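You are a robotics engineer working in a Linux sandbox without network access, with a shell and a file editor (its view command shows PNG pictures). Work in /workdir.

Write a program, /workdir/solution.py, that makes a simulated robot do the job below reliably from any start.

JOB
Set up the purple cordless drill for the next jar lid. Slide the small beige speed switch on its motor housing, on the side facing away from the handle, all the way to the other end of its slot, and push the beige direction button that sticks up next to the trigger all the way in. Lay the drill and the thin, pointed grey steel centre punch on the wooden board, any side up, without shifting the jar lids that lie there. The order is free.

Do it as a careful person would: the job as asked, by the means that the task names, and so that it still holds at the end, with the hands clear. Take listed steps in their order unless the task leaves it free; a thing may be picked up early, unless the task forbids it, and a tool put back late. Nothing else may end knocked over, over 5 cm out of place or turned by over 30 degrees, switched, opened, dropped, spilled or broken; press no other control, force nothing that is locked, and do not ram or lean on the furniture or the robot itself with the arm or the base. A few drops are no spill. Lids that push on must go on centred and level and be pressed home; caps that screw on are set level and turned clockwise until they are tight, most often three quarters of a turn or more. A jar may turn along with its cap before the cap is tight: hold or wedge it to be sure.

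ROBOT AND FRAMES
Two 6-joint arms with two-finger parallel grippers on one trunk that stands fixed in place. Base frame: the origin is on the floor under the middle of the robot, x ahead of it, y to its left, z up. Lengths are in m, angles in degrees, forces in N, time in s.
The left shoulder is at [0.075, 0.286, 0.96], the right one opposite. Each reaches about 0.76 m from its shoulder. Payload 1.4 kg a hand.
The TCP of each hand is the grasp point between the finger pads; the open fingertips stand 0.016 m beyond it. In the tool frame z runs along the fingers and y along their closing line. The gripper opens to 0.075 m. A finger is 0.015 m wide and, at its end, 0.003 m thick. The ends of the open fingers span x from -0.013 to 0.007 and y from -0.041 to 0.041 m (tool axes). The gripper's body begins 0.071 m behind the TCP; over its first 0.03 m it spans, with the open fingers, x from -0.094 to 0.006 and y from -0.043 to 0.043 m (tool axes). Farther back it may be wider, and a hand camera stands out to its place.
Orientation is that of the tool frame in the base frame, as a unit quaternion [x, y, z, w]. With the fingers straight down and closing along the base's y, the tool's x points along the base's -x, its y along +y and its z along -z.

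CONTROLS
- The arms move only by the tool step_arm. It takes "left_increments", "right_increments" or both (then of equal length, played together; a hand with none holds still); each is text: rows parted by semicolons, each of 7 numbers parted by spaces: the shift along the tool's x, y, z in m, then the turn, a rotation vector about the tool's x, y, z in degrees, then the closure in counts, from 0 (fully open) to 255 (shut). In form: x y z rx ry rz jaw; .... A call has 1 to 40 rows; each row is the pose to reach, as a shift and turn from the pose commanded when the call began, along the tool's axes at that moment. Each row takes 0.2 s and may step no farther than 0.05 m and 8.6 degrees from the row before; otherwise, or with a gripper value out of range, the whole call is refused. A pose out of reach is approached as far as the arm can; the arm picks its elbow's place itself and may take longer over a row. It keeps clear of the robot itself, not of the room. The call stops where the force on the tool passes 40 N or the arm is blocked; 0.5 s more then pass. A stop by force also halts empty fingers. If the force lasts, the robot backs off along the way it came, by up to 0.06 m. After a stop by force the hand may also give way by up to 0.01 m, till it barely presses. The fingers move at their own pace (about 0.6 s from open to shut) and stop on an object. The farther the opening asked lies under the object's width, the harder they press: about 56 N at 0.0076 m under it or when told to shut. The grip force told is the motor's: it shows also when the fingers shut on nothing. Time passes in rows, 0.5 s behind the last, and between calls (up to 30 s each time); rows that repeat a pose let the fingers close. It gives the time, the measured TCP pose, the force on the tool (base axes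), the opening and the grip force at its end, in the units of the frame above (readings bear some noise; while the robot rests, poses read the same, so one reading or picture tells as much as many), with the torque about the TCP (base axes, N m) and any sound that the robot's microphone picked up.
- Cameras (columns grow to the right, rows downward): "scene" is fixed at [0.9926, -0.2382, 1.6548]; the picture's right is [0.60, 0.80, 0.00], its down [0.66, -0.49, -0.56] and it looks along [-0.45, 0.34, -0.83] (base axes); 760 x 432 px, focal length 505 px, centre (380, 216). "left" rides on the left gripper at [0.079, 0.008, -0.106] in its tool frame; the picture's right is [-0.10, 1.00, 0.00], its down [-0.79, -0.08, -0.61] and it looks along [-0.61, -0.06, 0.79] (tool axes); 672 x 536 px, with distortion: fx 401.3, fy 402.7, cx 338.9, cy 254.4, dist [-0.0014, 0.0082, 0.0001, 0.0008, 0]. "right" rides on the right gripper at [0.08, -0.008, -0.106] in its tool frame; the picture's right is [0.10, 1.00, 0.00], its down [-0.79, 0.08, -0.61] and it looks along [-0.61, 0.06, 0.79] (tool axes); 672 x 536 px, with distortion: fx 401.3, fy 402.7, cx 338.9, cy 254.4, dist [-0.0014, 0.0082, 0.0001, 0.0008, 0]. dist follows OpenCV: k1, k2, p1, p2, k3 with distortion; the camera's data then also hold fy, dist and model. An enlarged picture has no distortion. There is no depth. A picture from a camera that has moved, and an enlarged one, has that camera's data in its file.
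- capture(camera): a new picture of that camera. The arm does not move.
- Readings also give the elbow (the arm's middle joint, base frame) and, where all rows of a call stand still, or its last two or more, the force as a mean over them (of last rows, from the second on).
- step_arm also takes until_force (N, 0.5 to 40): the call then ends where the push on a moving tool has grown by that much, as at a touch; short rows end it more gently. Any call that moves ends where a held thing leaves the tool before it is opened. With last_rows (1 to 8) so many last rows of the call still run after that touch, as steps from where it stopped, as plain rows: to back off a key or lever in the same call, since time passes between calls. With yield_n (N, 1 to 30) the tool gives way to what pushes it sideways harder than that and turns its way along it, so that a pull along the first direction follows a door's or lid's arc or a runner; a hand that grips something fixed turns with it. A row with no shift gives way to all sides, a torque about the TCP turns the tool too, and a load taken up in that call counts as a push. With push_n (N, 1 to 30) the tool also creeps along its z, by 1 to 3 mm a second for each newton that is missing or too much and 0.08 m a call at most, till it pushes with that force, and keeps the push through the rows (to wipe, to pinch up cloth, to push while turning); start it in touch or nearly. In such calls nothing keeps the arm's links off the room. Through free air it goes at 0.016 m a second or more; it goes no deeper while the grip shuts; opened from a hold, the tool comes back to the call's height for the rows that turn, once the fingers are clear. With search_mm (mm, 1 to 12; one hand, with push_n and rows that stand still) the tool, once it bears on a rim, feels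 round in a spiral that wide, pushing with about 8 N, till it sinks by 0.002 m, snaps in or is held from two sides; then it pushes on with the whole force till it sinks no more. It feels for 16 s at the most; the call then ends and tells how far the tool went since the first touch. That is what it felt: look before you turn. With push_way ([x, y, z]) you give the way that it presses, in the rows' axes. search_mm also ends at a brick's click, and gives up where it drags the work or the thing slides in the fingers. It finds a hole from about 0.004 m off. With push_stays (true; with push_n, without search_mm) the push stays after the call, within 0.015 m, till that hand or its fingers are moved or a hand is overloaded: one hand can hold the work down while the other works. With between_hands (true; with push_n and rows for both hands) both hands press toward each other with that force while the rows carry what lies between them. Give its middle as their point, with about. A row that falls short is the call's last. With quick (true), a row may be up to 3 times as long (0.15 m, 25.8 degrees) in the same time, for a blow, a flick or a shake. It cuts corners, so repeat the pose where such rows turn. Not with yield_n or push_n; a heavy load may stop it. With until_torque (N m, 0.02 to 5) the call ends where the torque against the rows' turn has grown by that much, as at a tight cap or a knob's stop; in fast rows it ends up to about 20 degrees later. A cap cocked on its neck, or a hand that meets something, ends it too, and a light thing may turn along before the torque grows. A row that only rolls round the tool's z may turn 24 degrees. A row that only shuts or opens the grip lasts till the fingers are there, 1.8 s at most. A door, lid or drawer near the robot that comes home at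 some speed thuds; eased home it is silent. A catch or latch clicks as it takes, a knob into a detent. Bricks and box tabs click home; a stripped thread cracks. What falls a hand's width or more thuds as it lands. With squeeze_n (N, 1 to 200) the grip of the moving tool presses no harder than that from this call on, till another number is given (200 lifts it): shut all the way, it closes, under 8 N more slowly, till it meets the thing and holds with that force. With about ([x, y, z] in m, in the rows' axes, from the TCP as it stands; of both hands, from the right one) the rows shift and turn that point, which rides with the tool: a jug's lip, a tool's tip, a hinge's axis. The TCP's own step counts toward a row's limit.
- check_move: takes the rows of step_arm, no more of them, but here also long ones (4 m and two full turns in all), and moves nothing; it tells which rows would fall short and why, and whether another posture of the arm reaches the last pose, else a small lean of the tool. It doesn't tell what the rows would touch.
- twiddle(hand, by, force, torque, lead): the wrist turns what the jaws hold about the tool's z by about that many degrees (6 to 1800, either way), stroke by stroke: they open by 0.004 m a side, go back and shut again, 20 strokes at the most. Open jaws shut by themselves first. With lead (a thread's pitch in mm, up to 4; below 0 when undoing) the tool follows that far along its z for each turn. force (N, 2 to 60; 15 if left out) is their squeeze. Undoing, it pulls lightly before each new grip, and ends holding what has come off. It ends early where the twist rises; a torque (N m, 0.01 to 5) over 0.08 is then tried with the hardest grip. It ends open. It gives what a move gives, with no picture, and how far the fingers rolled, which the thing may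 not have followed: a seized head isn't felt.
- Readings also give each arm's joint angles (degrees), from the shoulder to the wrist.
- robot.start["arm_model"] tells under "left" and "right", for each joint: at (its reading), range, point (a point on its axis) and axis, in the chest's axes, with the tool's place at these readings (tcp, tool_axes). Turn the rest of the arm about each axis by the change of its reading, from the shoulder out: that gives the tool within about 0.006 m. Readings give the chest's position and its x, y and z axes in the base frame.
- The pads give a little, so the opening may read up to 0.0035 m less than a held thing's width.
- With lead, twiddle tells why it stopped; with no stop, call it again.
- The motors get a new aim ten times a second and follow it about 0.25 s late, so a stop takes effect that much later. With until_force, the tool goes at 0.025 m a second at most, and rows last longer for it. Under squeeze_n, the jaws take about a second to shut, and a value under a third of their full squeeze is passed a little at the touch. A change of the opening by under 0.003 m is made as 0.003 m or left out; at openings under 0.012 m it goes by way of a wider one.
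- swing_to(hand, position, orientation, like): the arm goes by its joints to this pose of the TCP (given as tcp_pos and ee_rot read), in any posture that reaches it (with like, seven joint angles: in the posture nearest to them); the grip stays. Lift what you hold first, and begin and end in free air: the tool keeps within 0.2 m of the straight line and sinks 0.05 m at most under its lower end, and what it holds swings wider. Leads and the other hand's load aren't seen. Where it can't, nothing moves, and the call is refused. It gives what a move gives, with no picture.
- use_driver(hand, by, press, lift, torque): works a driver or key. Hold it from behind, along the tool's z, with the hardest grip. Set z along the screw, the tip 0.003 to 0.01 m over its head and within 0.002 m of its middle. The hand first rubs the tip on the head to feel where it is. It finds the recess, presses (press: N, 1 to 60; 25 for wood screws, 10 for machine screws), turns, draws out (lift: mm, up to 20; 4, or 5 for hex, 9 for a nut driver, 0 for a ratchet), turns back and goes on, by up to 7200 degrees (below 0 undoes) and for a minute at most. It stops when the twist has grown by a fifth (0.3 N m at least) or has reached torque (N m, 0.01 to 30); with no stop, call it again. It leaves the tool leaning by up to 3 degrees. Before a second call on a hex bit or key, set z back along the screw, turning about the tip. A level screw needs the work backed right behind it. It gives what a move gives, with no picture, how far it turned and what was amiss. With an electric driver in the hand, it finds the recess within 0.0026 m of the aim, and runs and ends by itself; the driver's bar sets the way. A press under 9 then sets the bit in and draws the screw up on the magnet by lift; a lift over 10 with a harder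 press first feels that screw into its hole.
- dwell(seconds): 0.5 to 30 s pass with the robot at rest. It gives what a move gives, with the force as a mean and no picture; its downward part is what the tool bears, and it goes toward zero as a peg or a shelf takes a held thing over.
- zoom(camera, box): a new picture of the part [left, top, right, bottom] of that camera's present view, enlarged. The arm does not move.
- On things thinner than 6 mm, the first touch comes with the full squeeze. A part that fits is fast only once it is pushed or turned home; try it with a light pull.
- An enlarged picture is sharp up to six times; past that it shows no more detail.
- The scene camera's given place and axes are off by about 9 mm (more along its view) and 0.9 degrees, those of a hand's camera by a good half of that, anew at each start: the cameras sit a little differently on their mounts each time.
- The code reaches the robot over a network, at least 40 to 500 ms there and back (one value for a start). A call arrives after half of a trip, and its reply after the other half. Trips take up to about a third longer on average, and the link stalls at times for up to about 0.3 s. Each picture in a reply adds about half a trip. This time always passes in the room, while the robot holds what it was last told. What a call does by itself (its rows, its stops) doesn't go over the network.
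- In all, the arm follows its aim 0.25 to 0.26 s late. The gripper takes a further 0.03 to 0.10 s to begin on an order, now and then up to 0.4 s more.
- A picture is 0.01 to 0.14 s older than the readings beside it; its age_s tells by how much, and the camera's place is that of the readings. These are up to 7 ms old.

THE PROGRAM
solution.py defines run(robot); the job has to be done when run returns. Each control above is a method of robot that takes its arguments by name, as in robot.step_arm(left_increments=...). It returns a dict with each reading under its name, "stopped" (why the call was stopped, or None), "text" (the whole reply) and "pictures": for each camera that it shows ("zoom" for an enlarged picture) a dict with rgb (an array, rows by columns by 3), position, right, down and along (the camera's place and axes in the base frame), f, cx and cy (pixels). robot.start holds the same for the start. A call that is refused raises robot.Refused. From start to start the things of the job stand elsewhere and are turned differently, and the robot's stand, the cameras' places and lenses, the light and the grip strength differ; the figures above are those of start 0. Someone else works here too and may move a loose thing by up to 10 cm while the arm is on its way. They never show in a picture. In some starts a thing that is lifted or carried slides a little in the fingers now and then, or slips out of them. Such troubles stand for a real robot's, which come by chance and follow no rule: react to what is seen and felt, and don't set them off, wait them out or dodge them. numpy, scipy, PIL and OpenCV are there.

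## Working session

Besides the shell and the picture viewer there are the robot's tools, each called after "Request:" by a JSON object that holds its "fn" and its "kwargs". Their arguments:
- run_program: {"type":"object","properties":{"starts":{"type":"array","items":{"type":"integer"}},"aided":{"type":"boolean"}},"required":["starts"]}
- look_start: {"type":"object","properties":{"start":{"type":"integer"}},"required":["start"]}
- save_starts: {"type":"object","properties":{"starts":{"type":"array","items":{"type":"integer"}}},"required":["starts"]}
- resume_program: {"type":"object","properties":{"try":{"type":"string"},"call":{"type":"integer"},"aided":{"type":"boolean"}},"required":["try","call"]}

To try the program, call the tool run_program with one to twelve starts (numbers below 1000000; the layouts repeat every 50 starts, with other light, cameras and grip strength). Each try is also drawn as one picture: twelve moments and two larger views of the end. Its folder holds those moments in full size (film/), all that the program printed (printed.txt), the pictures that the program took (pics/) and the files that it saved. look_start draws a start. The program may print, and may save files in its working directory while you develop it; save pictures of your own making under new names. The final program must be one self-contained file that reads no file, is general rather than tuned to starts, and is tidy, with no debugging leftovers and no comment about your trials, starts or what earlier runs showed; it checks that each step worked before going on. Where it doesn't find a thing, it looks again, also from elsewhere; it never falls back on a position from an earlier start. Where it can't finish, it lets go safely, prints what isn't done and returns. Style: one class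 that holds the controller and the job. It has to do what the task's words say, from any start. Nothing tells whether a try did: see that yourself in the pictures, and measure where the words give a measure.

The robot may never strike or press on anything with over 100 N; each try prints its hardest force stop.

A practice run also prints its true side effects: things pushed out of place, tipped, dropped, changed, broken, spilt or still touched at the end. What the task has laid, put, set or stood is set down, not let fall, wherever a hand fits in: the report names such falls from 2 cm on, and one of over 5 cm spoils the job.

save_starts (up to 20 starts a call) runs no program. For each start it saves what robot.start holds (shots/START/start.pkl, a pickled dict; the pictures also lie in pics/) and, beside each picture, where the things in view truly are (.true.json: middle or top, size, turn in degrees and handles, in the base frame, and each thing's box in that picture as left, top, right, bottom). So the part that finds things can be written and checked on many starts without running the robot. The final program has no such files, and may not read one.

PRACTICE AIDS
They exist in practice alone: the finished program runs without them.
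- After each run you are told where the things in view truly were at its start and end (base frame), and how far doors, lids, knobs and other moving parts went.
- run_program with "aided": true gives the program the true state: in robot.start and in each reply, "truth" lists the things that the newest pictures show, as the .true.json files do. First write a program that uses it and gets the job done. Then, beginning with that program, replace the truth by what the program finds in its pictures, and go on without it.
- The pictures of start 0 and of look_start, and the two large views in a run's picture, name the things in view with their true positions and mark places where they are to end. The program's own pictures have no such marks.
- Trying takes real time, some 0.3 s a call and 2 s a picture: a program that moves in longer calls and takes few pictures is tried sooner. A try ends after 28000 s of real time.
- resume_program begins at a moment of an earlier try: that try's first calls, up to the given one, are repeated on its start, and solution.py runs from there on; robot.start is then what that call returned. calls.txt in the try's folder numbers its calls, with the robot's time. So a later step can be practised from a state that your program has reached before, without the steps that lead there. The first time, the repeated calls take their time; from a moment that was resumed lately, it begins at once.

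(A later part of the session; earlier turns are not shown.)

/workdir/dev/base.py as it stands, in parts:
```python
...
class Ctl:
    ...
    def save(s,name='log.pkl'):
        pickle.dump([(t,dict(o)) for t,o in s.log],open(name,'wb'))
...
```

Request:
{"fn": "run_program", "kwargs": {"starts": [396146,417723,373568,347763,736510,859924,749565,522997,303909,131275,797102,423308], "aided": false}}

```text
start 396146: the program ran to its end; ended at 264 s after 139 calls; force stops 0; side effects: none; picture: runs/046_start396146/film.png
truly, at the start (base frame, m): drill speed switch middle [0.527, -0.214, 0.793], slid to 0.0 (shut 0.0, open 0.009); drill direction switch middle [0.576, -0.176, 0.797], slid to 0.004 (shut -0.004, open 0.004); cordless drill middle [0.601, -0.16, 0.793], turned 135.0 degrees; backing board top [0.499, 0.191, 0.793], turned 17.0 degrees; centre punch middle [0.318, -0.026, 0.765], turned -68.0 degrees; pine backing board middle [0.546, 0.207, 0.776], turned 17.0 degrees; drill chuck middle [0.489, -0.134, 0.793], turned to -0.0 degrees (shut 0.0, open 360.0); drill trigger middle [0.577, -0.151, 0.793], slid to -0.0 (shut 0.0, open 0.007); battery pack middle [0.674, -0.096, 0.793], turned 135.0 degrees; screw band middle [0.621, 0.186, 0.801], turned 78.0 degrees; drilled jar lid middle [0.621, 0.186, 0.796], turned 78.0 degrees
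truly, at the end (base frame, m): drill direction switch middle [0.435, 0.12, 0.822], slid to -0.004 (shut -0.004, open 0.004); cordless drill middle [0.438, 0.15, 0.826], turned -174.0 degrees; backing board top [0.499, 0.192, 0.793], turned 17.0 degrees; centre punch middle [0.529, 0.202, 0.798], turned 97.0 degrees; pine backing board middle [0.546, 0.207, 0.776], turned 17.0 degrees
truly, parts that move: drill speed switch slides from 0 (shut) to 9 (open) mm: 0 at the start, 0 to 9 on the way, 9 at the end; drill direction switch slides from -4 (shut) to 4 (open) mm: 4 at the start, -4 to 4 on the way, -4 at the end; drill chuck turns from 0 (shut) to 360 (open) degrees: -0 at the start, -0 to 6 on the way, 6 at the end; drill trigger slides from 0 (shut) to 7 (open) mm: -0 at the start, -0 to -0 on the way, -0 at the end; clippers handle turns from 0 (shut) to 20 (open) degrees: 20 at the start, 20 to 20 on the way, 20 at the end; binder cover turns from 0 (shut) to 100 (open) degrees: -0 at the start, -0 to -0 on the way, -0 at the end
The job is done.

start 417723: the program ran to its end; ended at 294 s after 166 calls; force stops 0; side effects: none; picture: runs/046_start417723/film.png
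truly, at the start (base frame, m): drill speed switch middle [0.322, -0.174, 0.793], slid to 0.0 (shut 0.0, open 0.009); drill direction switch middle [0.383, -0.182, 0.797], slid to 0.004 (shut -0.004, open 0.004); cordless drill middle [0.412, -0.188, 0.793], turned 90.0 degrees; backing board top [0.734, 0.053, 0.793], turned 179.0 degrees; centre punch middle [0.491, 0.295, 0.765], turned 123.0 degrees; pine backing board middle [0.684, 0.053, 0.776], turned 179.0 degrees; drill chuck middle [0.351, -0.091, 0.793], turned to -0.0 degrees (shut 0.0, open 360.0); drill trigger middle [0.401, -0.165, 0.793], slid to -0.0 (shut 0.0, open 0.007); battery pack middle [0.509, -0.194, 0.793], turned 90.0 degrees; screw band middle [0.526, -0.007, 0.801], turned -106.0 degrees; pilot-holed jar lid middle [0.526, -0.007, 0.796], turned -106.0 degrees; screw band middle [0.62, 0.095, 0.801], turned -120.0 degrees; drilled jar lid middle [0.62, 0.095, 0.796], turned -120.0 degrees
truly, at the end (base frame, m): drill speed switch middle [0.743, 0.04, 0.828], slid to 0.009 (shut 0.0, open 0.009); cordless drill middle [0.669, -0.013, 0.827], turned -51.0 degrees; backing board top [0.734, 0.053, 0.793], turned 179.0 degrees; centre punch middle [0.679, 0.133, 0.798], turned 155.0 degrees; pine backing board middle [0.684, 0.053, 0.776], turned 179.0 degrees; bottle cap middle [0.56, -0.53, 0.977], turned -105.0 degrees
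truly, parts that move: drill speed switch slides from 0 (shut) to 9 (open) mm: 0 at the start, 0 to 9 on the way, 9 at the end; drill direction switch slides from -4 (shut) to 4 (open) mm: 4 at the start, -4 to 4 on the way, -4 at the end; drill chuck turns from 0 (shut) to 360 (open) degrees: -0 at the start, -0 to -0 on the way, -0 at the end; drill trigger slides from 0 (shut) to 7 (open) mm: -0 at the start, -0 to -0 on the way, -0 at the end; clippers handle turns from 0 (shut) to 20 (open) degrees: 20 at the start, 20 to 20 on the way, 20 at the end
The job is done.

start 373568: the program ran to its end; ended at 280 s after 165 calls; force stops 0; side effects: none; picture: runs/046_start373568/film.png
truly, at the start (base frame, m): cordless drill middle [0.637, -0.195, 0.793], turned 135.0 degrees; backing board top [0.571, 0.16, 0.793], turned 60.0 degrees; centre punch middle [0.363, -0.046, 0.765], turned 123.0 degrees; pine backing board middle [0.595, 0.203, 0.776], turned 60.0 degrees; chalk marker middle [0.318, 0.363, 0.768], turned -41.0 degrees; drill chuck middle [0.525, -0.169, 0.793], turned to -0.0 degrees (shut 0.0, open 360.0); tall chalkboard sticker middle [0.234, 0.39, 0.761], turned -49.0 degrees; marker cap middle [0.352, 0.401, 0.768], turned -41.0 degrees; oval chalkboard sticker middle [0.186, 0.426, 0.761], turned -49.0 degrees
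truly, at the end (base frame, m): drill speed switch middle [0.632, 0.063, 0.826], slid to 0.009 (shut 0.0, open 0.009); cordless drill middle [0.549, 0.099, 0.826], turned -110.0 degrees; backing board top [0.571, 0.16, 0.793], turned 60.0 degrees; centre punch middle [0.561, 0.243, 0.798], turned 131.0 degrees; pine backing board middle [0.595, 0.203, 0.776], turned 60.0 degrees; binder cover middle [0.105, 0.644, 0.792], turned to -0.0 degrees (shut 0.0, open 100.0); oval chalkboard sticker middle [0.222, 0.457, 0.761], turned -49.0 degrees; oval chalkboard sticker middle [0.186, 0.426, 0.761], turned -49.0 degrees; punched card page middle [0.11, 0.641, 0.764], turned -39.0 degrees; ring binder middle [0.106, 0.643, 0.774], turned -39.0 degrees; sticker card middle [0.262, 0.453, 0.76], turned -49.0 degrees; long chalkboard sticker middle [0.276, 0.464, 0.761], turned -49.0 degrees; square chalkboard sticker middle [0.289, 0.516, 0.761], turned -49.0 degrees; tall chalkboard sticker middle [0.234, 0.39, 0.761], turned -49.0 degrees; oval chalkboard sticker middle [0.327, 0.47, 0.761], turned -49.0 degrees; chalk marker middle [0.318, 0.363, 0.768], turned -41.0 degrees
truly, parts that move: drill chuck turns from 0 (shut) to 360 (open) degrees: -0 at the start, -0.1 to -0 on the way, -0.1 at the end; binder cover turns from 0 (shut) to 100 (open) degrees: -0 at the start, -0 to -0 on the way, -0 at the end; drill direction switch slides from -4 (shut) to 4 (open) mm: 4 at the start, -4 to 4 on the way, -4 at the end; drill trigger slides from 0 (shut) to 7 (open) mm: -0 at the start, -0 to -0 on the way, -0 at the end; clippers handle turns from 0 (shut) to 20 (open) degrees: 20 at the start, 20 to 20 on the way, 20 at the end; drill speed switch slides from 0 (shut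) to 9 (open) mm: -0 at the start, -0 to 9 on the way, 9 at the end
The job is done.

start 347763: the program ran to its end; ended at 311 s after 162 calls; force stops 0; side effects: none; picture: runs/046_start347763/film.png
truly, at the start (base frame, m): cordless drill middle [0.637, -0.195, 0.793], turned 135.0 degrees; backing board top [0.522, 0.186, 0.793], turned 49.0 degrees; centre punch middle [0.237, 0.058, 0.765], turned -93.0 degrees; pine backing board middle [0.554, 0.224, 0.776], turned 49.0 degrees; drill chuck middle [0.525, -0.169, 0.793], turned to -0.0 degrees (shut 0.0, open 360.0)
truly, at the end (base frame, m): cordless drill middle [0.494, 0.142, 0.826], turned -134.0 degrees; backing board top [0.522, 0.186, 0.793], turned 49.0 degrees; centre punch middle [0.541, 0.289, 0.798], turned 92.0 degrees; pine backing board middle [0.554, 0.224, 0.776], turned 49.0 degrees
truly, parts that move: drill chuck turns from 0 (shut) to 360 (open) degrees: -0 at the start, -0 to -0 on the way, -0 at the end; drill trigger slides from 0 (shut) to 7 (open) mm: -0 at the start, -0 to -0 on the way, -0 at the end; binder cover turns from 0 (shut) to 100 (open) degrees: -0 at the start, -0 to -0 on the way, -0 at the end; clippers handle turns from 0 (shut) to 20 (open) degrees: 20 at the start, 20 to 20 on the way, 20 at the end; drill direction switch slides from -4 (shut) to 4 (open) mm: 4 at the start, -4 to 4 on the way, -4 at the end; drill speed switch slides from 0 (shut) to 9 (open) mm: 0 at the start, 0 to 9 on the way, 9 at the end
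The job is done.

start 736510: the program ran to its end; ended at 336 s after 163 calls; force stops 0; side effects: none; picture: runs/046_start736510/film.png
truly, at the start (base frame, m): drill speed switch middle [0.563, -0.249, 0.793], slid to 0.0 (shut 0.0, open 0.009); drill direction switch middle [0.611, -0.212, 0.797], slid to 0.004 (shut -0.004, open 0.004); cordless drill middle [0.637, -0.195, 0.793], turned 135.0 degrees; backing board top [0.493, 0.197, 0.793], turned 42.0 degrees; centre punch middle [0.313, 0.027, 0.765], turned 56.0 degrees; pine backing board middle [0.529, 0.232, 0.776], turned 42.0 degrees; drill chuck middle [0.525, -0.169, 0.793], turned to -0.0 degrees (shut 0.0, open 360.0); drill trigger middle [0.612, -0.187, 0.793], slid to -0.0 (shut 0.0, open 0.007); chalk marker middle [0.318, 0.363, 0.768], turned -41.0 degrees; screw band middle [0.605, 0.245, 0.801], turned 103.0 degrees; drilled jar lid middle [0.605, 0.245, 0.796], turned 103.0 degrees
truly, at the end (base frame, m): cordless drill middle [0.443, 0.179, 0.826], turned -173.0 degrees; backing board top [0.493, 0.197, 0.793], turned 42.0 degrees; centre punch middle [0.523, 0.278, 0.798], turned -78.0 degrees; pine backing board middle [0.529, 0.232, 0.776], turned 42.0 degrees; chalk marker middle [0.318, 0.363, 0.768], turned -41.0 degrees; battery pack middle [0.437, 0.276, 0.826], turned -173.0 degrees
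truly, parts that move: drill speed switch slides from 0 (shut) to 9 (open) mm: 0 at the start, 0 to 9 on the way, 9 at the end; drill direction switch slides from -4 (shut) to 4 (open) mm: 4 at the start, -4 to 4 on the way, -4 at the end; drill chuck turns from 0 (shut) to 360 (open) degrees: -0 at the start, -0.2 to -0 on the way, -0.2 at the end; drill trigger slides from 0 (shut) to 7 (open) mm: -0 at the start, -0 to -0 on the way, -0 at the end; clippers handle turns from 0 (shut) to 20 (open) degrees: 20 at the start, 20 to 20 on the way, 20 at the end; binder cover turns from 0 (shut) to 100 (open) degrees: -0 at the start, -0 to -0 on the way, -0 at the end
The job is done.

start 859924: the program ran to its end; ended at 323 s after 170 calls; force stops 0; side effects: none; picture: runs/046_start859924/film.png
truly, at the start (base frame, m): drill direction switch middle [0.612, -0.211, 0.797], slid to 0.004 (shut -0.004, open 0.004); cordless drill middle [0.637, -0.195, 0.793], turned 135.0 degrees; backing board top [0.521, 0.224, 0.793], turned -17.0 degrees; centre punch middle [0.319, -0.017, 0.765], turned 96.0 degrees; pine backing board middle [0.569, 0.211, 0.776], turned -17.0 degrees; chalk marker middle [0.318, 0.363, 0.768], turned -41.0 degrees; drill chuck middle [0.525, -0.169, 0.793], turned to -0.0 degrees (shut 0.0, open 360.0); tall chalkboard sticker middle [0.234, 0.39, 0.761], turned -49.0 degrees; screw band middle [0.62, 0.153, 0.801], turned 44.0 degrees; drilled jar lid middle [0.62, 0.153, 0.796], turned 44.0 degrees; marker cap middle [0.351, 0.401, 0.768], turned -41.0 degrees; oval chalkboard sticker middle [0.186, 0.426, 0.761], turned -49.0 degrees
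truly, at the end (base frame, m): cordless drill middle [0.452, 0.275, 0.826], turned -20.0 degrees; backing board top [0.521, 0.224, 0.793], turned -17.0 degrees; centre punch middle [0.541, 0.206, 0.798], turned -141.0 degrees; pine backing board middle [0.569, 0.211, 0.776], turned -17.0 degrees; binder cover middle [0.105, 0.644, 0.792], turned to -0.0 degrees (shut 0.0, open 100.0); oval chalkboard sticker middle [0.222, 0.457, 0.761], turned -49.0 degrees; oval chalkboard sticker middle [0.186, 0.426, 0.761], turned -49.0 degrees; punched card page middle [0.109, 0.641, 0.764], turned -39.0 degrees; sticker card middle [0.261, 0.453, 0.76], turned -49.0 degrees; long chalkboard sticker middle [0.276, 0.464, 0.761], turned -49.0 degrees; square chalkboard sticker middle [0.289, 0.516, 0.761], turned -49.0 degrees; ring binder middle [0.106, 0.644, 0.774], turned -39.0 degrees; tall chalkboard sticker middle [0.234, 0.39, 0.761], turned -49.0 degrees; oval chalkboard sticker middle [0.327, 0.47, 0.761], turned -49.0 degrees; chalk marker middle [0.318, 0.363, 0.768], turned -41.0 degrees; chalk marker middle [0.379, 0.605, 0.768], turned -122.0 degrees
truly, parts that move: drill direction switch slides from -4 (shut) to 4 (open) mm: 4 at the start, -4 to 4 on the way, -4 at the end; drill chuck turns from 0 (shut) to 360 (open) degrees: -0 at the start, -2.6 to -0 on the way, -2.6 at the end; binder cover turns from 0 (shut) to 100 (open) degrees: -0 at the start, -0 to -0 on the way, -0 at the end; drill trigger slides from 0 (shut) to 7 (open) mm: -0 at the start, -0 to -0 on the way, -0 at the end; drill speed switch slides from 0 (shut) to 9 (open) mm: 0 at the start, 0 to 9 on the way, 9 at the end; clippers handle turns from 0 (shut) to 20 (open) degrees: 20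 at the start, 20 to 20 on the way, 20 at the end
The job is done.

start 749565: the program ran to its end; ended at 309 s after 165 calls; force stops 0; side effects: none; picture: runs/046_start749565/film.png
truly, at the start (base frame, m): drill speed switch middle [0.563, -0.249, 0.793], slid to 0.0 (shut 0.0, open 0.009); cordless drill middle [0.637, -0.195, 0.793], turned 135.0 degrees; backing board top [0.639, 0.228, 0.793], turned -42.0 degrees; centre punch middle [0.356, 0.062, 0.765], turned -114.0 degrees; pine backing board middle [0.677, 0.195, 0.776], turned -42.0 degrees; chalk marker middle [0.318, 0.363, 0.768], turned -41.0 degrees; tall chalkboard sticker middle [0.234, 0.39, 0.761], turned -49.0 degrees; marker cap middle [0.351, 0.401, 0.768], turned -41.0 degrees; drill chuck middle [0.525, -0.169, 0.793], turned to -0.0 degrees (shut 0.0, open 360.0); sticker card middle [0.261, 0.453, 0.76], turned -49.0 degrees; oval chalkboard sticker middle [0.222, 0.457, 0.761], turned -49.0 degrees; long chalkboard sticker middle [0.276, 0.464, 0.761], turned -49.0 degrees
truly, at the end (base frame, m): cordless drill middle [0.597, 0.294, 0.826], turned -40.0 degrees; backing board top [0.639, 0.228, 0.793], turned -42.0 degrees; centre punch middle [0.663, 0.205, 0.798], turned 8.0 degrees; pine backing board middle [0.677, 0.195, 0.776], turned -42.0 degrees; binder cover middle [0.105, 0.644, 0.792], turned to -0.0 degrees (shut 0.0, open 100.0); oval chalkboard sticker middle [0.222, 0.457, 0.761], turned -49.0 degrees; oval chalkboard sticker middle [0.186, 0.426, 0.761], turned -49.0 degrees; punched card page middle [0.109, 0.641, 0.764], turned -39.0 degrees; ring binder middle [0.106, 0.644, 0.774], turned -39.0 degrees; sticker card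 middle [0.261, 0.453, 0.76], turned -49.0 degrees; square chalkboard sticker middle [0.289, 0.516, 0.761], turned -49.0 degrees; long chalkboard sticker middle [0.276, 0.464, 0.761], turned -49.0 degrees; tall chalkboard sticker middle [0.234, 0.39, 0.761], turned -49.0 degrees; oval chalkboard sticker middle [0.327, 0.47, 0.761], turned -49.0 degrees; chalk marker middle [0.318, 0.363, 0.768], turned -41.0 degrees; marker cap middle [0.351, 0.401, 0.768], turned -41.0 degrees
truly, parts that move: drill speed switch slides from 0 (shut) to 9 (open) mm: 0 at the start, 0 to 9 on the way, 9 at the end; drill chuck turns from 0 (shut) to 360 (open) degrees: -0 at the start, -0.1 to -0 on the way, -0.1 at the end; binder cover turns from 0 (shut) to 100 (open) degrees: -0 at the start, -0 to -0 on the way, -0 at the end; drill trigger slides from 0 (shut) to 7 (open) mm: -0 at the start, -0 to -0 on the way, -0 at the end; clippers handle turns from 0 (shut) to 20 (open) degrees: 20 at the start, 20 to 20 on the way, 20 at the end; drill direction switch slides from -4 (shut) to 4 (open) mm: 4 at the start, -4 to 4 on the way, -4 at the end
The job is done.

start 522997: the program ran to its end; ended at 440 s after 232 calls; force stops 0; side effects: none; picture: runs/046_start522997/film.png
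truly, at the start (base frame, m): drill speed switch middle [0.598, -0.284, 0.793], slid to 0.0 (shut 0.0, open 0.009); drill direction switch middle [0.647, -0.247, 0.797], slid to 0.004 (shut -0.004, open 0.004); cordless drill middle [0.672, -0.23, 0.793], turned 135.0 degrees; backing board top [0.665, 0.177, 0.793], turned 161.0 degrees; centre punch middle [0.413, -0.002, 0.765], turned -29.0 degrees; pine backing board middle [0.617, 0.192, 0.776], turned 161.0 degrees; screw band middle [0.449, 0.185, 0.801], turned -124.0 degrees; pilot-holed jar lid middle [0.449, 0.185, 0.796], turned -124.0 degrees; drill chuck middle [0.56, -0.204, 0.793], turned to -0.0 degrees (shut 0.0, open 360.0); chalk marker middle [0.354, 0.328, 0.768], turned -41.0 degrees; tall chalkboard sticker middle [0.269, 0.354, 0.761], turned -49.0 degrees; drill trigger middle [0.648, -0.222, 0.793], slid to -0.0 (shut 0.0, open 0.007); marker cap middle [0.387, 0.366, 0.768], turned -41.0 degrees; oval chalkboard sticker middle [0.221, 0.39, 0.761], turned -49.0 degrees; screw band middle [0.569, 0.252, 0.801], turned -138.0 degrees; drilled jar lid middle [0.569, 0.252, 0.796], turned -138.0 degrees
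truly, at the end (base frame, m): drill speed switch middle [0.759, 0.134, 0.826], slid to 0.009 (shut 0.0, open 0.009); cordless drill middle [0.67, 0.119, 0.826], turned -77.0 degrees; backing board top [0.665, 0.177, 0.793], turned 161.0 degrees; centre punch middle [0.605, 0.195, 0.798], turned 14.0 degrees; pine backing board middle [0.617, 0.192, 0.776], turned 161.0 degrees; binder cover middle [0.14, 0.609, 0.792], turned to -0.0 degrees (shut 0.0, open 100.0); punched card page middle [0.145, 0.605, 0.764], turned -39.0 degrees; ring binder middle [0.141, 0.608, 0.774], turned -39.0 degrees; oval chalkboard sticker middle [0.257, 0.422, 0.761], turned -49.0 degrees; oval chalkboard sticker middle [0.221, 0.39, 0.761], turned -49.0 degrees; square chalkboard sticker middle [0.324, 0.481, 0.761], turned -49.0 degrees; sticker card middle [0.297, 0.417, 0.76], turned -49.0 degrees; long chalkboard sticker middle [0.312, 0.429, 0.761], turned -49.0 degrees; tall chalkboard sticker middle [0.269, 0.354, 0.761], turned -49.0 degrees; oval chalkboard sticker middle [0.362, 0.435, 0.761], turned -49.0 degrees; chalk marker middle [0.414, 0.57, 0.768], turned -122.0 degrees
truly, parts that move: drill speed switch slides from 0 (shut) to 9 (open) mm: 0 at the start, 0 to 9 on the way, 9 at the end; drill direction switch slides from -4 (shut) to 4 (open) mm: 4 at the start, -4 to 4 on the way, -4 at the end; drill chuck turns from 0 (shut) to 360 (open) degrees: -0 at the start, -0.1 to -0 on the way, -0.1 at the end; drill trigger slides from 0 (shut) to 7 (open) mm: -0 at the start, -0 to -0 on the way, -0 at the end; binder cover turns from 0 (shut) to 100 (open) degrees: -0 at the start, -0 to -0 on the way, -0 at the end; binder rings turns from 0 (shut) to 35 (open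) degrees: -0 at the start, -0 to -0 on the way, -0 at the end; binder spine turns from 0 (shut) to 88 (open) degrees: -0 at the start, -0 to -0 on the way, -0 at the end; clippers handle turns from 0 (shut) to 20 (open) degrees: 20 at the start, 20 to 20 on the way, 20 at the end
The job is done.

start 303909: the program ran to its end; ended at 306 s after 170 calls; force stops 0; side effects: none; picture: runs/046_start303909/film.png
truly, at the start (base frame, m): drill speed switch middle [0.527, -0.214, 0.793], slid to 0.0 (shut 0.0, open 0.009); drill direction switch middle [0.576, -0.176, 0.797], slid to 0.004 (shut -0.004, open 0.004); cordless drill middle [0.601, -0.16, 0.793], turned 135.0 degrees; backing board top [0.545, 0.209, 0.793], turned 152.0 degrees; centre punch middle [0.292, 0.119, 0.765], turned 159.0 degrees; pine backing board middle [0.501, 0.231, 0.776], turned 152.0 degrees; screw band middle [0.333, 0.251, 0.801], turned -133.0 degrees; pilot-holed jar lid middle [0.333, 0.251, 0.796], turned -133.0 degrees; drill chuck middle [0.489, -0.134, 0.793], turned to -0.0 degrees (shut 0.0, open 360.0); screw band middle [0.462, 0.298, 0.801], turned -147.0 degrees; drilled jar lid middle [0.462, 0.298, 0.796], turned -147.0 degrees; chalk marker middle [0.283, 0.398, 0.768], turned -41.0 degrees; drill trigger middle [0.577, -0.151, 0.793], slid to -0.0 (shut 0.0, open 0.007); tall chalkboard sticker middle [0.198, 0.425, 0.761], turned -49.0 degrees; marker cap middle [0.316, 0.437, 0.768], turned -41.0 degrees
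truly, at the end (base frame, m): drill speed switch middle [0.669, 0.251, 0.826], slid to 0.009 (shut 0.0, open 0.009); cordless drill middle [0.602, 0.19, 0.826], turned -44.0 degrees; centre punch middle [0.49, 0.234, 0.798], turned -145.0 degrees; pine backing board middle [0.501, 0.231, 0.776], turned 152.0 degrees; oval chalkboard sticker middle [0.187, 0.492, 0.761], turned -49.0 degrees; oval chalkboard sticker middle [0.151, 0.461, 0.761], turned -49.0 degrees; binder cover middle [0.07, 0.679, 0.792], turned to -0.0 degrees (shut 0.0, open 100.0); sticker card middle [0.226, 0.488, 0.76], turned -49.0 degrees; long chalkboard sticker middle [0.241, 0.5, 0.761], turned -49.0 degrees; square chalkboard sticker middle [0.254, 0.551, 0.761], turned -49.0 degrees; tall chalkboard sticker middle [0.198, 0.425, 0.761], turned -49.0 degrees; punched card page middle [0.074, 0.676, 0.764], turned -39.0 degrees; ring binder middle [0.071, 0.679, 0.774], turned -39.0 degrees; oval chalkboard sticker middle [0.292, 0.506, 0.761], turned -49.0 degrees; chalk marker middle [0.283, 0.398, 0.768], turned -41.0 degrees; marker cap middle [0.316, 0.437, 0.768], turned -41.0 degrees
truly, parts that move: drill speed switch slides from 0 (shut) to 9 (open) mm: 0 at the start, 0 to 9 on the way, 9 at the end; drill direction switch slides from -4 (shut) to 4 (open) mm: 4 at the start, -4 to 4 on the way, -4 at the end; drill chuck turns from 0 (shut) to 360 (open) degrees: -0 at the start, -0.2 to -0 on the way, -0.2 at the end; drill trigger slides from 0 (shut) to 7 (open) mm: -0 at the start, -0 to -0 on the way, -0 at the end; binder cover turns from 0 (shut) to 100 (open) degrees: -0 at the start, -0 to -0 on the way, -0 at the end; clippers handle turns from 0 (shut) to 20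 (open) degrees: 20 at the start, 20 to 20 on the way, 20 at the end
The job is done.

start 131275: the program ran to its end; ended at 324 s after 186 calls; force stops 0; side effects: none; picture: runs/046_start131275/film.png
truly, at the start (base frame, m): drill speed switch middle [0.527, -0.213, 0.793], slid to 0.0 (shut 0.0, open 0.009); drill direction switch middle [0.576, -0.176, 0.797], slid to 0.004 (shut -0.004, open 0.004); cordless drill middle [0.601, -0.16, 0.793], turned 135.0 degrees; backing board top [0.537, 0.264, 0.793], turned -162.0 degrees; centre punch middle [0.233, 0.035, 0.765], turned 98.0 degrees; pine backing board middle [0.489, 0.248, 0.776], turned -162.0 degrees; screw band middle [0.359, 0.14, 0.801], turned -87.0 degrees; pilot-holed jar lid middle [0.359, 0.14, 0.796], turned -87.0 degrees; metal shaving middle [0.322, 0.218, 0.794], turned -22.0 degrees; wood shaving middle [0.374, 0.273, 0.794], turned 118.0 degrees; screw band middle [0.415, 0.267, 0.801], turned -101.0 degrees; drilled jar lid middle [0.415, 0.267, 0.796], turned -101.0 degrees; chalk marker middle [0.283, 0.398, 0.768], turned -41.0 degrees; drill chuck middle [0.489, -0.134, 0.793], turned to -0.0 degrees (shut 0.0, open 360.0); marker cap middle [0.316, 0.437, 0.768], turned -41.0 degrees; tall chalkboard sticker middle [0.198, 0.425, 0.761], turned -49.0 degrees
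truly, at the end (base frame, m): cordless drill middle [0.586, 0.253, 0.826], turned -34.0 degrees; centre punch middle [0.492, 0.293, 0.798], turned -111.0 degrees; pine backing board middle [0.489, 0.248, 0.776], turned -162.0 degrees; oval chalkboard sticker middle [0.186, 0.492, 0.761], turned -49.0 degrees; oval chalkboard sticker middle [0.15, 0.461, 0.761], turned -49.0 degrees; sticker card middle [0.226, 0.488, 0.76], turned -49.0 degrees; long chalkboard sticker middle [0.241, 0.5, 0.761], turned -49.0 degrees; binder cover middle [0.07, 0.679, 0.792], turned to -0.0 degrees (shut 0.0, open 100.0); square chalkboard sticker middle [0.253, 0.551, 0.761], turned -49.0 degrees; tall chalkboard sticker middle [0.198, 0.425, 0.761], turned -49.0 degrees; punched card page middle [0.074, 0.676, 0.764], turned -39.0 degrees; oval chalkboard sticker middle [0.292, 0.506, 0.761], turned -49.0 degrees; ring binder middle [0.07, 0.679, 0.774], turned -39.0 degrees; chalk marker middle [0.283, 0.398, 0.768], turned -41.0 degrees; marker cap middle [0.316, 0.437, 0.768], turned -41.0 degrees; chalk marker middle [0.343, 0.641, 0.768], turned -122.0 degrees
truly, parts that move: drill speed switch slides from 0 (shut) to 9 (open) mm: 0 at the start, 0 to 9 on the way, 9 at the end; drill direction switch slides from -4 (shut) to 4 (open) mm: 4 at the start, -4 to 4 on the way, -4 at the end; drill chuck turns from 0 (shut) to 360 (open) degrees: -0 at the start, -0.2 to -0 on the way, -0.2 at the end; binder cover turns from 0 (shut) to 100 (open) degrees: -0 at the start, -0 to -0 on the way, -0 at the end; drill trigger slides from 0 (shut) to 7 (open) mm: -0 at the start, -0 to -0 on the way, -0 at the end
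The job is done.

start 797102: the program ran to its end; ended at 351 s after 181 calls; force stops 0; side effects: none; picture: runs/046_start797102/film.png
truly, at the start (base frame, m): drill speed switch middle [0.563, -0.249, 0.793], slid to 0.0 (shut 0.0, open 0.009); drill direction switch middle [0.611, -0.212, 0.797], slid to 0.004 (shut -0.004, open 0.004); cordless drill middle [0.637, -0.195, 0.793], turned 135.0 degrees; backing board top [0.605, 0.25, 0.793], turned -58.0 degrees; centre punch middle [0.377, 0.104, 0.765], turned 102.0 degrees; pine backing board middle [0.632, 0.208, 0.776], turned -58.0 degrees; chalk marker middle [0.318, 0.363, 0.768], turned -41.0 degrees; tall chalkboard sticker middle [0.234, 0.39, 0.761], turned -49.0 degrees; drill chuck middle [0.525, -0.169, 0.793], turned to -0.0 degrees (shut 0.0, open 360.0); marker cap middle [0.352, 0.401, 0.768], turned -41.0 degrees; screw band middle [0.632, 0.131, 0.801], turned 3.0 degrees; drilled jar lid middle [0.632, 0.131, 0.796], turned 3.0 degrees; oval chalkboard sticker middle [0.186, 0.426, 0.761], turned -49.0 degrees; sticker card middle [0.262, 0.453, 0.76], turned -49.0 degrees
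truly, at the end (base frame, m): drill direction switch middle [0.497, 0.281, 0.822], slid to -0.004 (shut -0.004, open 0.004); cordless drill middle [0.526, 0.291, 0.826], turned 120.0 degrees; backing board top [0.605, 0.25, 0.793], turned -58.0 degrees; centre punch middle [0.64, 0.225, 0.798], turned -159.0 degrees; pine backing board middle [0.632, 0.208, 0.776], turned -58.0 degrees; binder cover middle [0.105, 0.644, 0.792], turned to -0.0 degrees (shut 0.0, open 100.0); oval chalkboard sticker middle [0.222, 0.457, 0.761], turned -49.0 degrees; oval chalkboard sticker middle [0.186, 0.426, 0.761], turned -49.0 degrees; punched card page middle [0.11, 0.641, 0.764], turned -39.0 degrees; sticker card middle [0.262, 0.453, 0.76], turned -49.0 degrees; long chalkboard sticker middle [0.276, 0.464, 0.761], turned -49.0 degrees; square chalkboard sticker middle [0.289, 0.516, 0.761], turned -49.0 degrees; ring binder middle [0.106, 0.643, 0.774], turned -39.0 degrees; tall chalkboard sticker middle [0.234, 0.39, 0.761], turned -49.0 degrees; oval chalkboard sticker middle [0.327, 0.47, 0.761], turned -49.0 degrees; chalk marker middle [0.318, 0.363, 0.768], turned -41.0 degrees
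truly, parts that move: drill speed switch slides from 0 (shut) to 9 (open) mm: 0 at the start, 0 to 9 on the way, 9 at the end; drill direction switch slides from -4 (shut) to 4 (open) mm: 4 at the start, -4 to 4 on the way, -4 at the end; drill chuck turns from 0 (shut) to 360 (open) degrees: -0 at the start, -0.1 to -0 on the way, -0.1 at the end; binder cover turns from 0 (shut) to 100 (open) degrees: -0 at the start, -0 to -0 on the way, -0 at the end; drill trigger slides from 0 (shut) to 7 (open) mm: -0 at the start, -0 to -0 on the way, -0 at the end; clippers handle turns from 0 (shut) to 20 (open) degrees: 20 at the start, 20 to 20 on the way, 20 at the end; binder spine turns from 0 (shut) to 88 (open) degrees: -0 at the start, -0 to -0 on the way, -0 at the end
The job is done.

start 423308: the program ran to its end; ended at 359 s after 189 calls; force stops 0; side effects: none; picture: runs/046_start423308/film.png
truly, at the start (base frame, m): drill direction switch middle [0.682, -0.211, 0.797], slid to 0.004 (shut -0.004, open 0.004); cordless drill middle [0.707, -0.195, 0.793], turned 135.0 degrees; backing board top [0.56, 0.204, 0.793], turned -33.0 degrees; centre punch middle [0.446, -0.052, 0.765], turned 58.0 degrees; pine backing board middle [0.602, 0.177, 0.776], turned -33.0 degrees; chalk marker middle [0.389, 0.363, 0.768], turned -41.0 degrees; tall chalkboard sticker middle [0.304, 0.39, 0.761], turned -49.0 degrees; screw band middle [0.635, 0.107, 0.801], turned 28.0 degrees; drilled jar lid middle [0.635, 0.107, 0.796], turned 28.0 degrees; oval chalkboard sticker middle [0.256, 0.426, 0.761], turned -49.0 degrees; marker cap middle [0.422, 0.401, 0.768], turned -41.0 degrees; drill chuck middle [0.595, -0.169, 0.793], turned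 to -0.0 degrees (shut 0.0, open 360.0)
truly, at the end (base frame, m): cordless drill middle [0.519, 0.267, 0.826], turned -22.0 degrees; backing board top [0.56, 0.204, 0.793], turned -33.0 degrees; centre punch middle [0.594, 0.188, 0.798], turned 62.0 degrees; pine backing board middle [0.602, 0.177, 0.776], turned -33.0 degrees; binder cover middle [0.176, 0.644, 0.792], turned to -0.0 degrees (shut 0.0, open 100.0); punched card page middle [0.18, 0.641, 0.764], turned -39.0 degrees; ring binder middle [0.177, 0.644, 0.774], turned -39.0 degrees; oval chalkboard sticker middle [0.256, 0.426, 0.761], turned -49.0 degrees; oval chalkboard sticker middle [0.292, 0.457, 0.761], turned -49.0 degrees; sticker card middle [0.332, 0.453, 0.76], turned -49.0 degrees; tall chalkboard sticker middle [0.304, 0.39, 0.761], turned -49.0 degrees; long chalkboard sticker middle [0.347, 0.465, 0.761], turned -49.0 degrees; square chalkboard sticker middle [0.36, 0.516, 0.761], turned -49.0 degrees; oval chalkboard sticker middle [0.398, 0.47, 0.761], turned -49.0 degrees; chalk marker middle [0.389, 0.363, 0.768], turned -41.0 degrees; marker cap middle [0.422, 0.401, 0.768], turned -41.0 degrees
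truly, parts that move: drill direction switch slides from -4 (shut) to 4 (open) mm: 4 at the start, -4 to 4 on the way, -4 at the end; drill chuck turns from 0 (shut) to 360 (open) degrees: -0 at the start, -0.2 to -0 on the way, -0.2 at the end; binder cover turns from 0 (shut) to 100 (open) degrees: -0 at the start, -0 to -0 on the way, -0 at the end; drill trigger slides from 0 (shut) to 7 (open) mm: -0 at the start, -0 to -0 on the way, -0 at the end; drill speed switch slides from 0 (shut) to 9 (open) mm: 0 at the start, 0 to 9 on the way, 9 at the end; binder spine turns from 0 (shut) to 88 (open) degrees: -0 at the start, -0 to -0 on the way, -0 at the end
The job is done.
```

```bash
cd /workdir && md5sum solution.py dev/bak/final_c.py && wc -l solution.py && ls -d runs/046* && ls runs/046_start417723 runs/046_start417723/film | head -50
```

```text
33a15be3254cb52ec7569d437a3be991  solution.py
33a15be3254cb52ec7569d437a3be991  dev/bak/final_c.py
1806 solution.py
runs/046_start131275
runs/046_start303909
runs/046_start347763
runs/046_start373568
runs/046_start396146
runs/046_start417723
runs/046_start423308
runs/046_start522997
runs/046_start736510
runs/046_start749565
runs/046_start797102
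runs/046_start859924
runs/046_start417723:
calls.txt
film
film.png
pics
printed.txt
solution.py

runs/046_start417723/film:
00_0s.png
01_11s.png
02_46s.png
03_57s.png
04_81s.png
05_106s.png
06_133s.png
07_162s.png
08_195s.png
09_230s.png
10_270s.png
11_294s.png
```

View /workdir/runs/046_start417723/film.png

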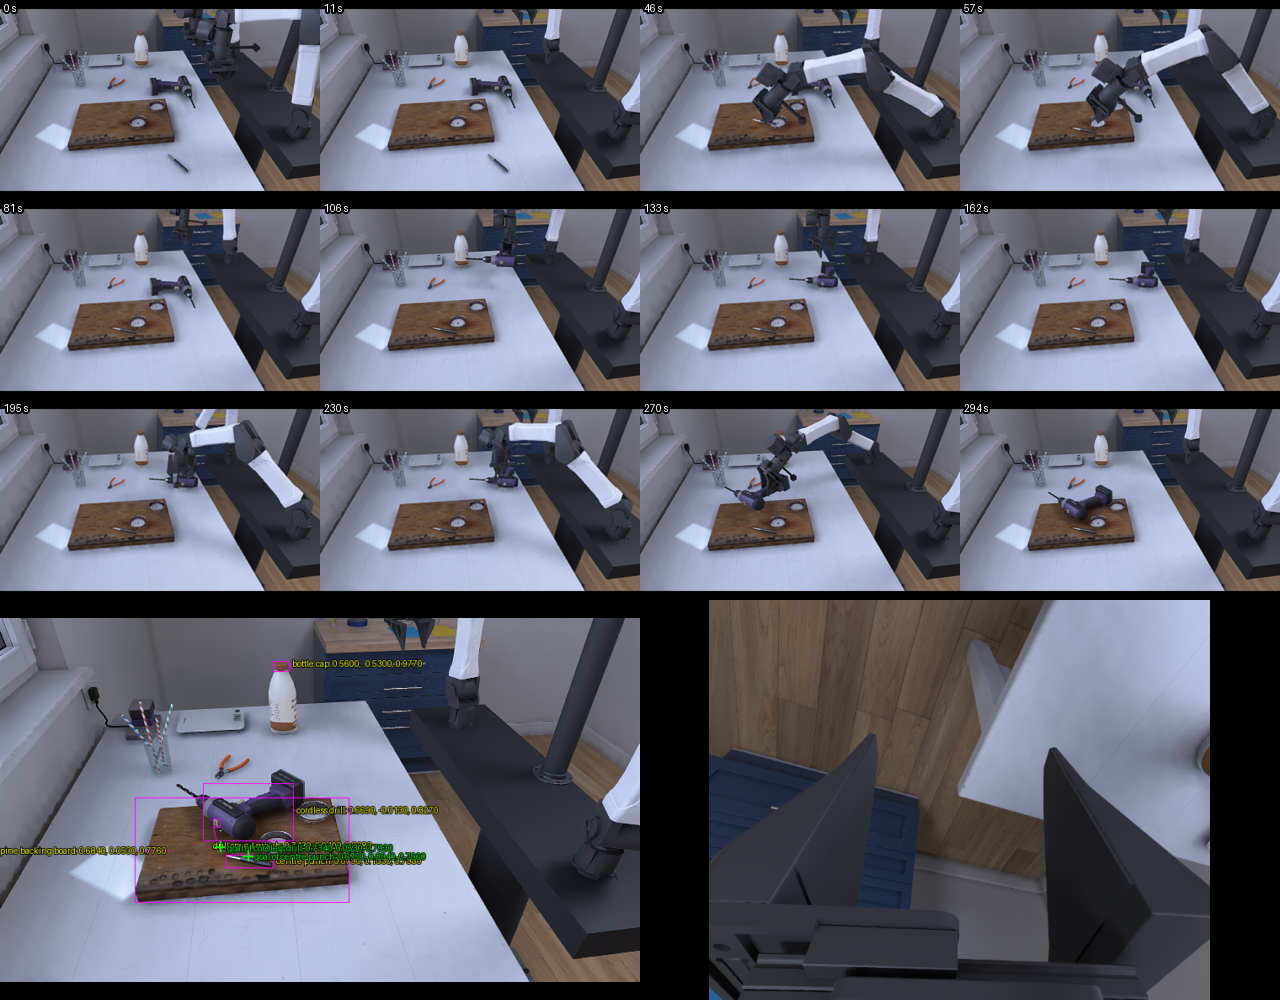

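```bash
cd /workdir && for d in runs/046_start*; do echo "== $d  $(md5sum < $d/solution.py | cut -c1-8)"; cat $d/printed.txt | tail -5; ls $d/pics/*scene.png | tail -1; done
```

```text
== runs/046_start131275  33a15be3
The job is done.
runs/046_start131275/pics/201_scene.png
== runs/046_start303909  33a15be3
The job is done.
runs/046_start303909/pics/196_scene.png
== runs/046_start347763  33a15be3
The job is done.
runs/046_start347763/pics/186_scene.png
== runs/046_start373568  33a15be3
The job is done.
runs/046_start373568/pics/189_scene.png
== runs/046_start396146  33a15be3
The job is done.
runs/046_start396146/pics/161_scene.png
== runs/046_start417723  33a15be3
The job is done.
runs/046_start417723/pics/188_scene.png
== runs/046_start423308  33a15be3
The job is done.
runs/046_start423308/pics/218_scene.png
== runs/046_start522997  33a15be3
The job is done.
runs/046_start522997/pics/254_scene.png
== runs/046_start736510  33a15be3
The job is done.
runs/046_start736510/pics/190_scene.png
== runs/046_start749565  33a15be3
The job is done.
runs/046_start749565/pics/191_scene.png
== runs/046_start797102  33a15be3
The job is done.
runs/046_start797102/pics/208_scene.png
== runs/046_start859924  33a15be3
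The job is done.
runs/046_start859924/pics/197_scene.png
```

```bash
cd /workdir && python3 - <<'E'
import glob
from PIL import Image, ImageDraw
ds=sorted(glob.glob('runs/046_start*'))
W,H=640,364
sheet=Image.new('RGB',(W*3,H*4))
for i,d in enumerate(ds):
    im=Image.open(sorted(glob.glob(d+'/film/*.png'))[-1]).convert('RGB').resize((W,H),Image.LANCZOS)
    ImageDraw.Draw(im).text((4,4),d.split('start')[1],fill=(255,255,0))
    sheet.paste(im,((i%3)*W,(i//3)*H))
sheet.save('/tmp/ends046.png')
E
```

```text
(no output)
```

View /tmp/ends046.png

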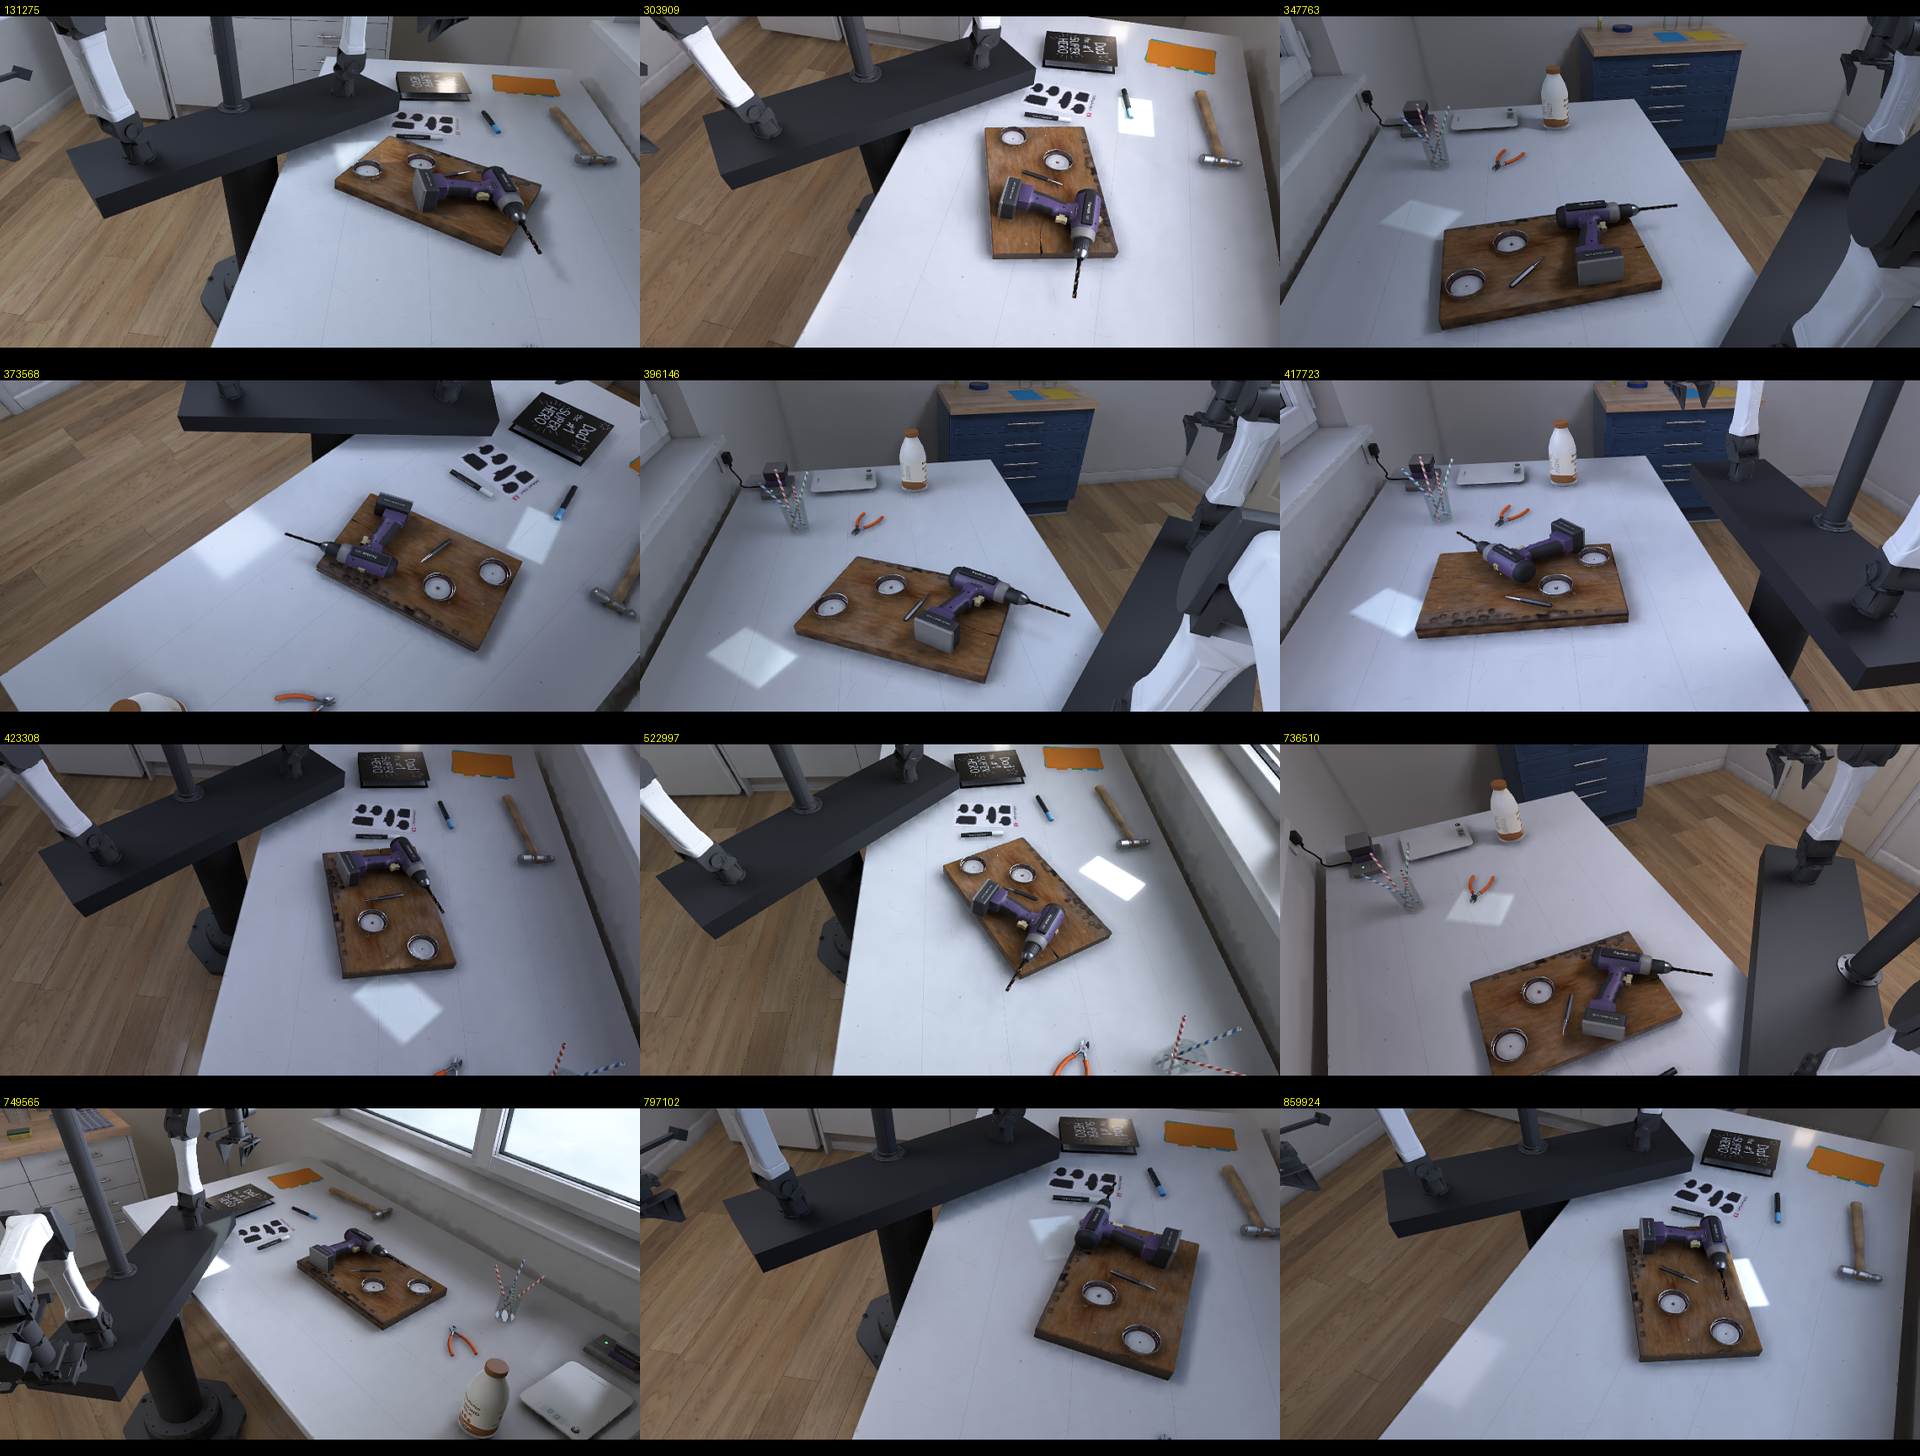

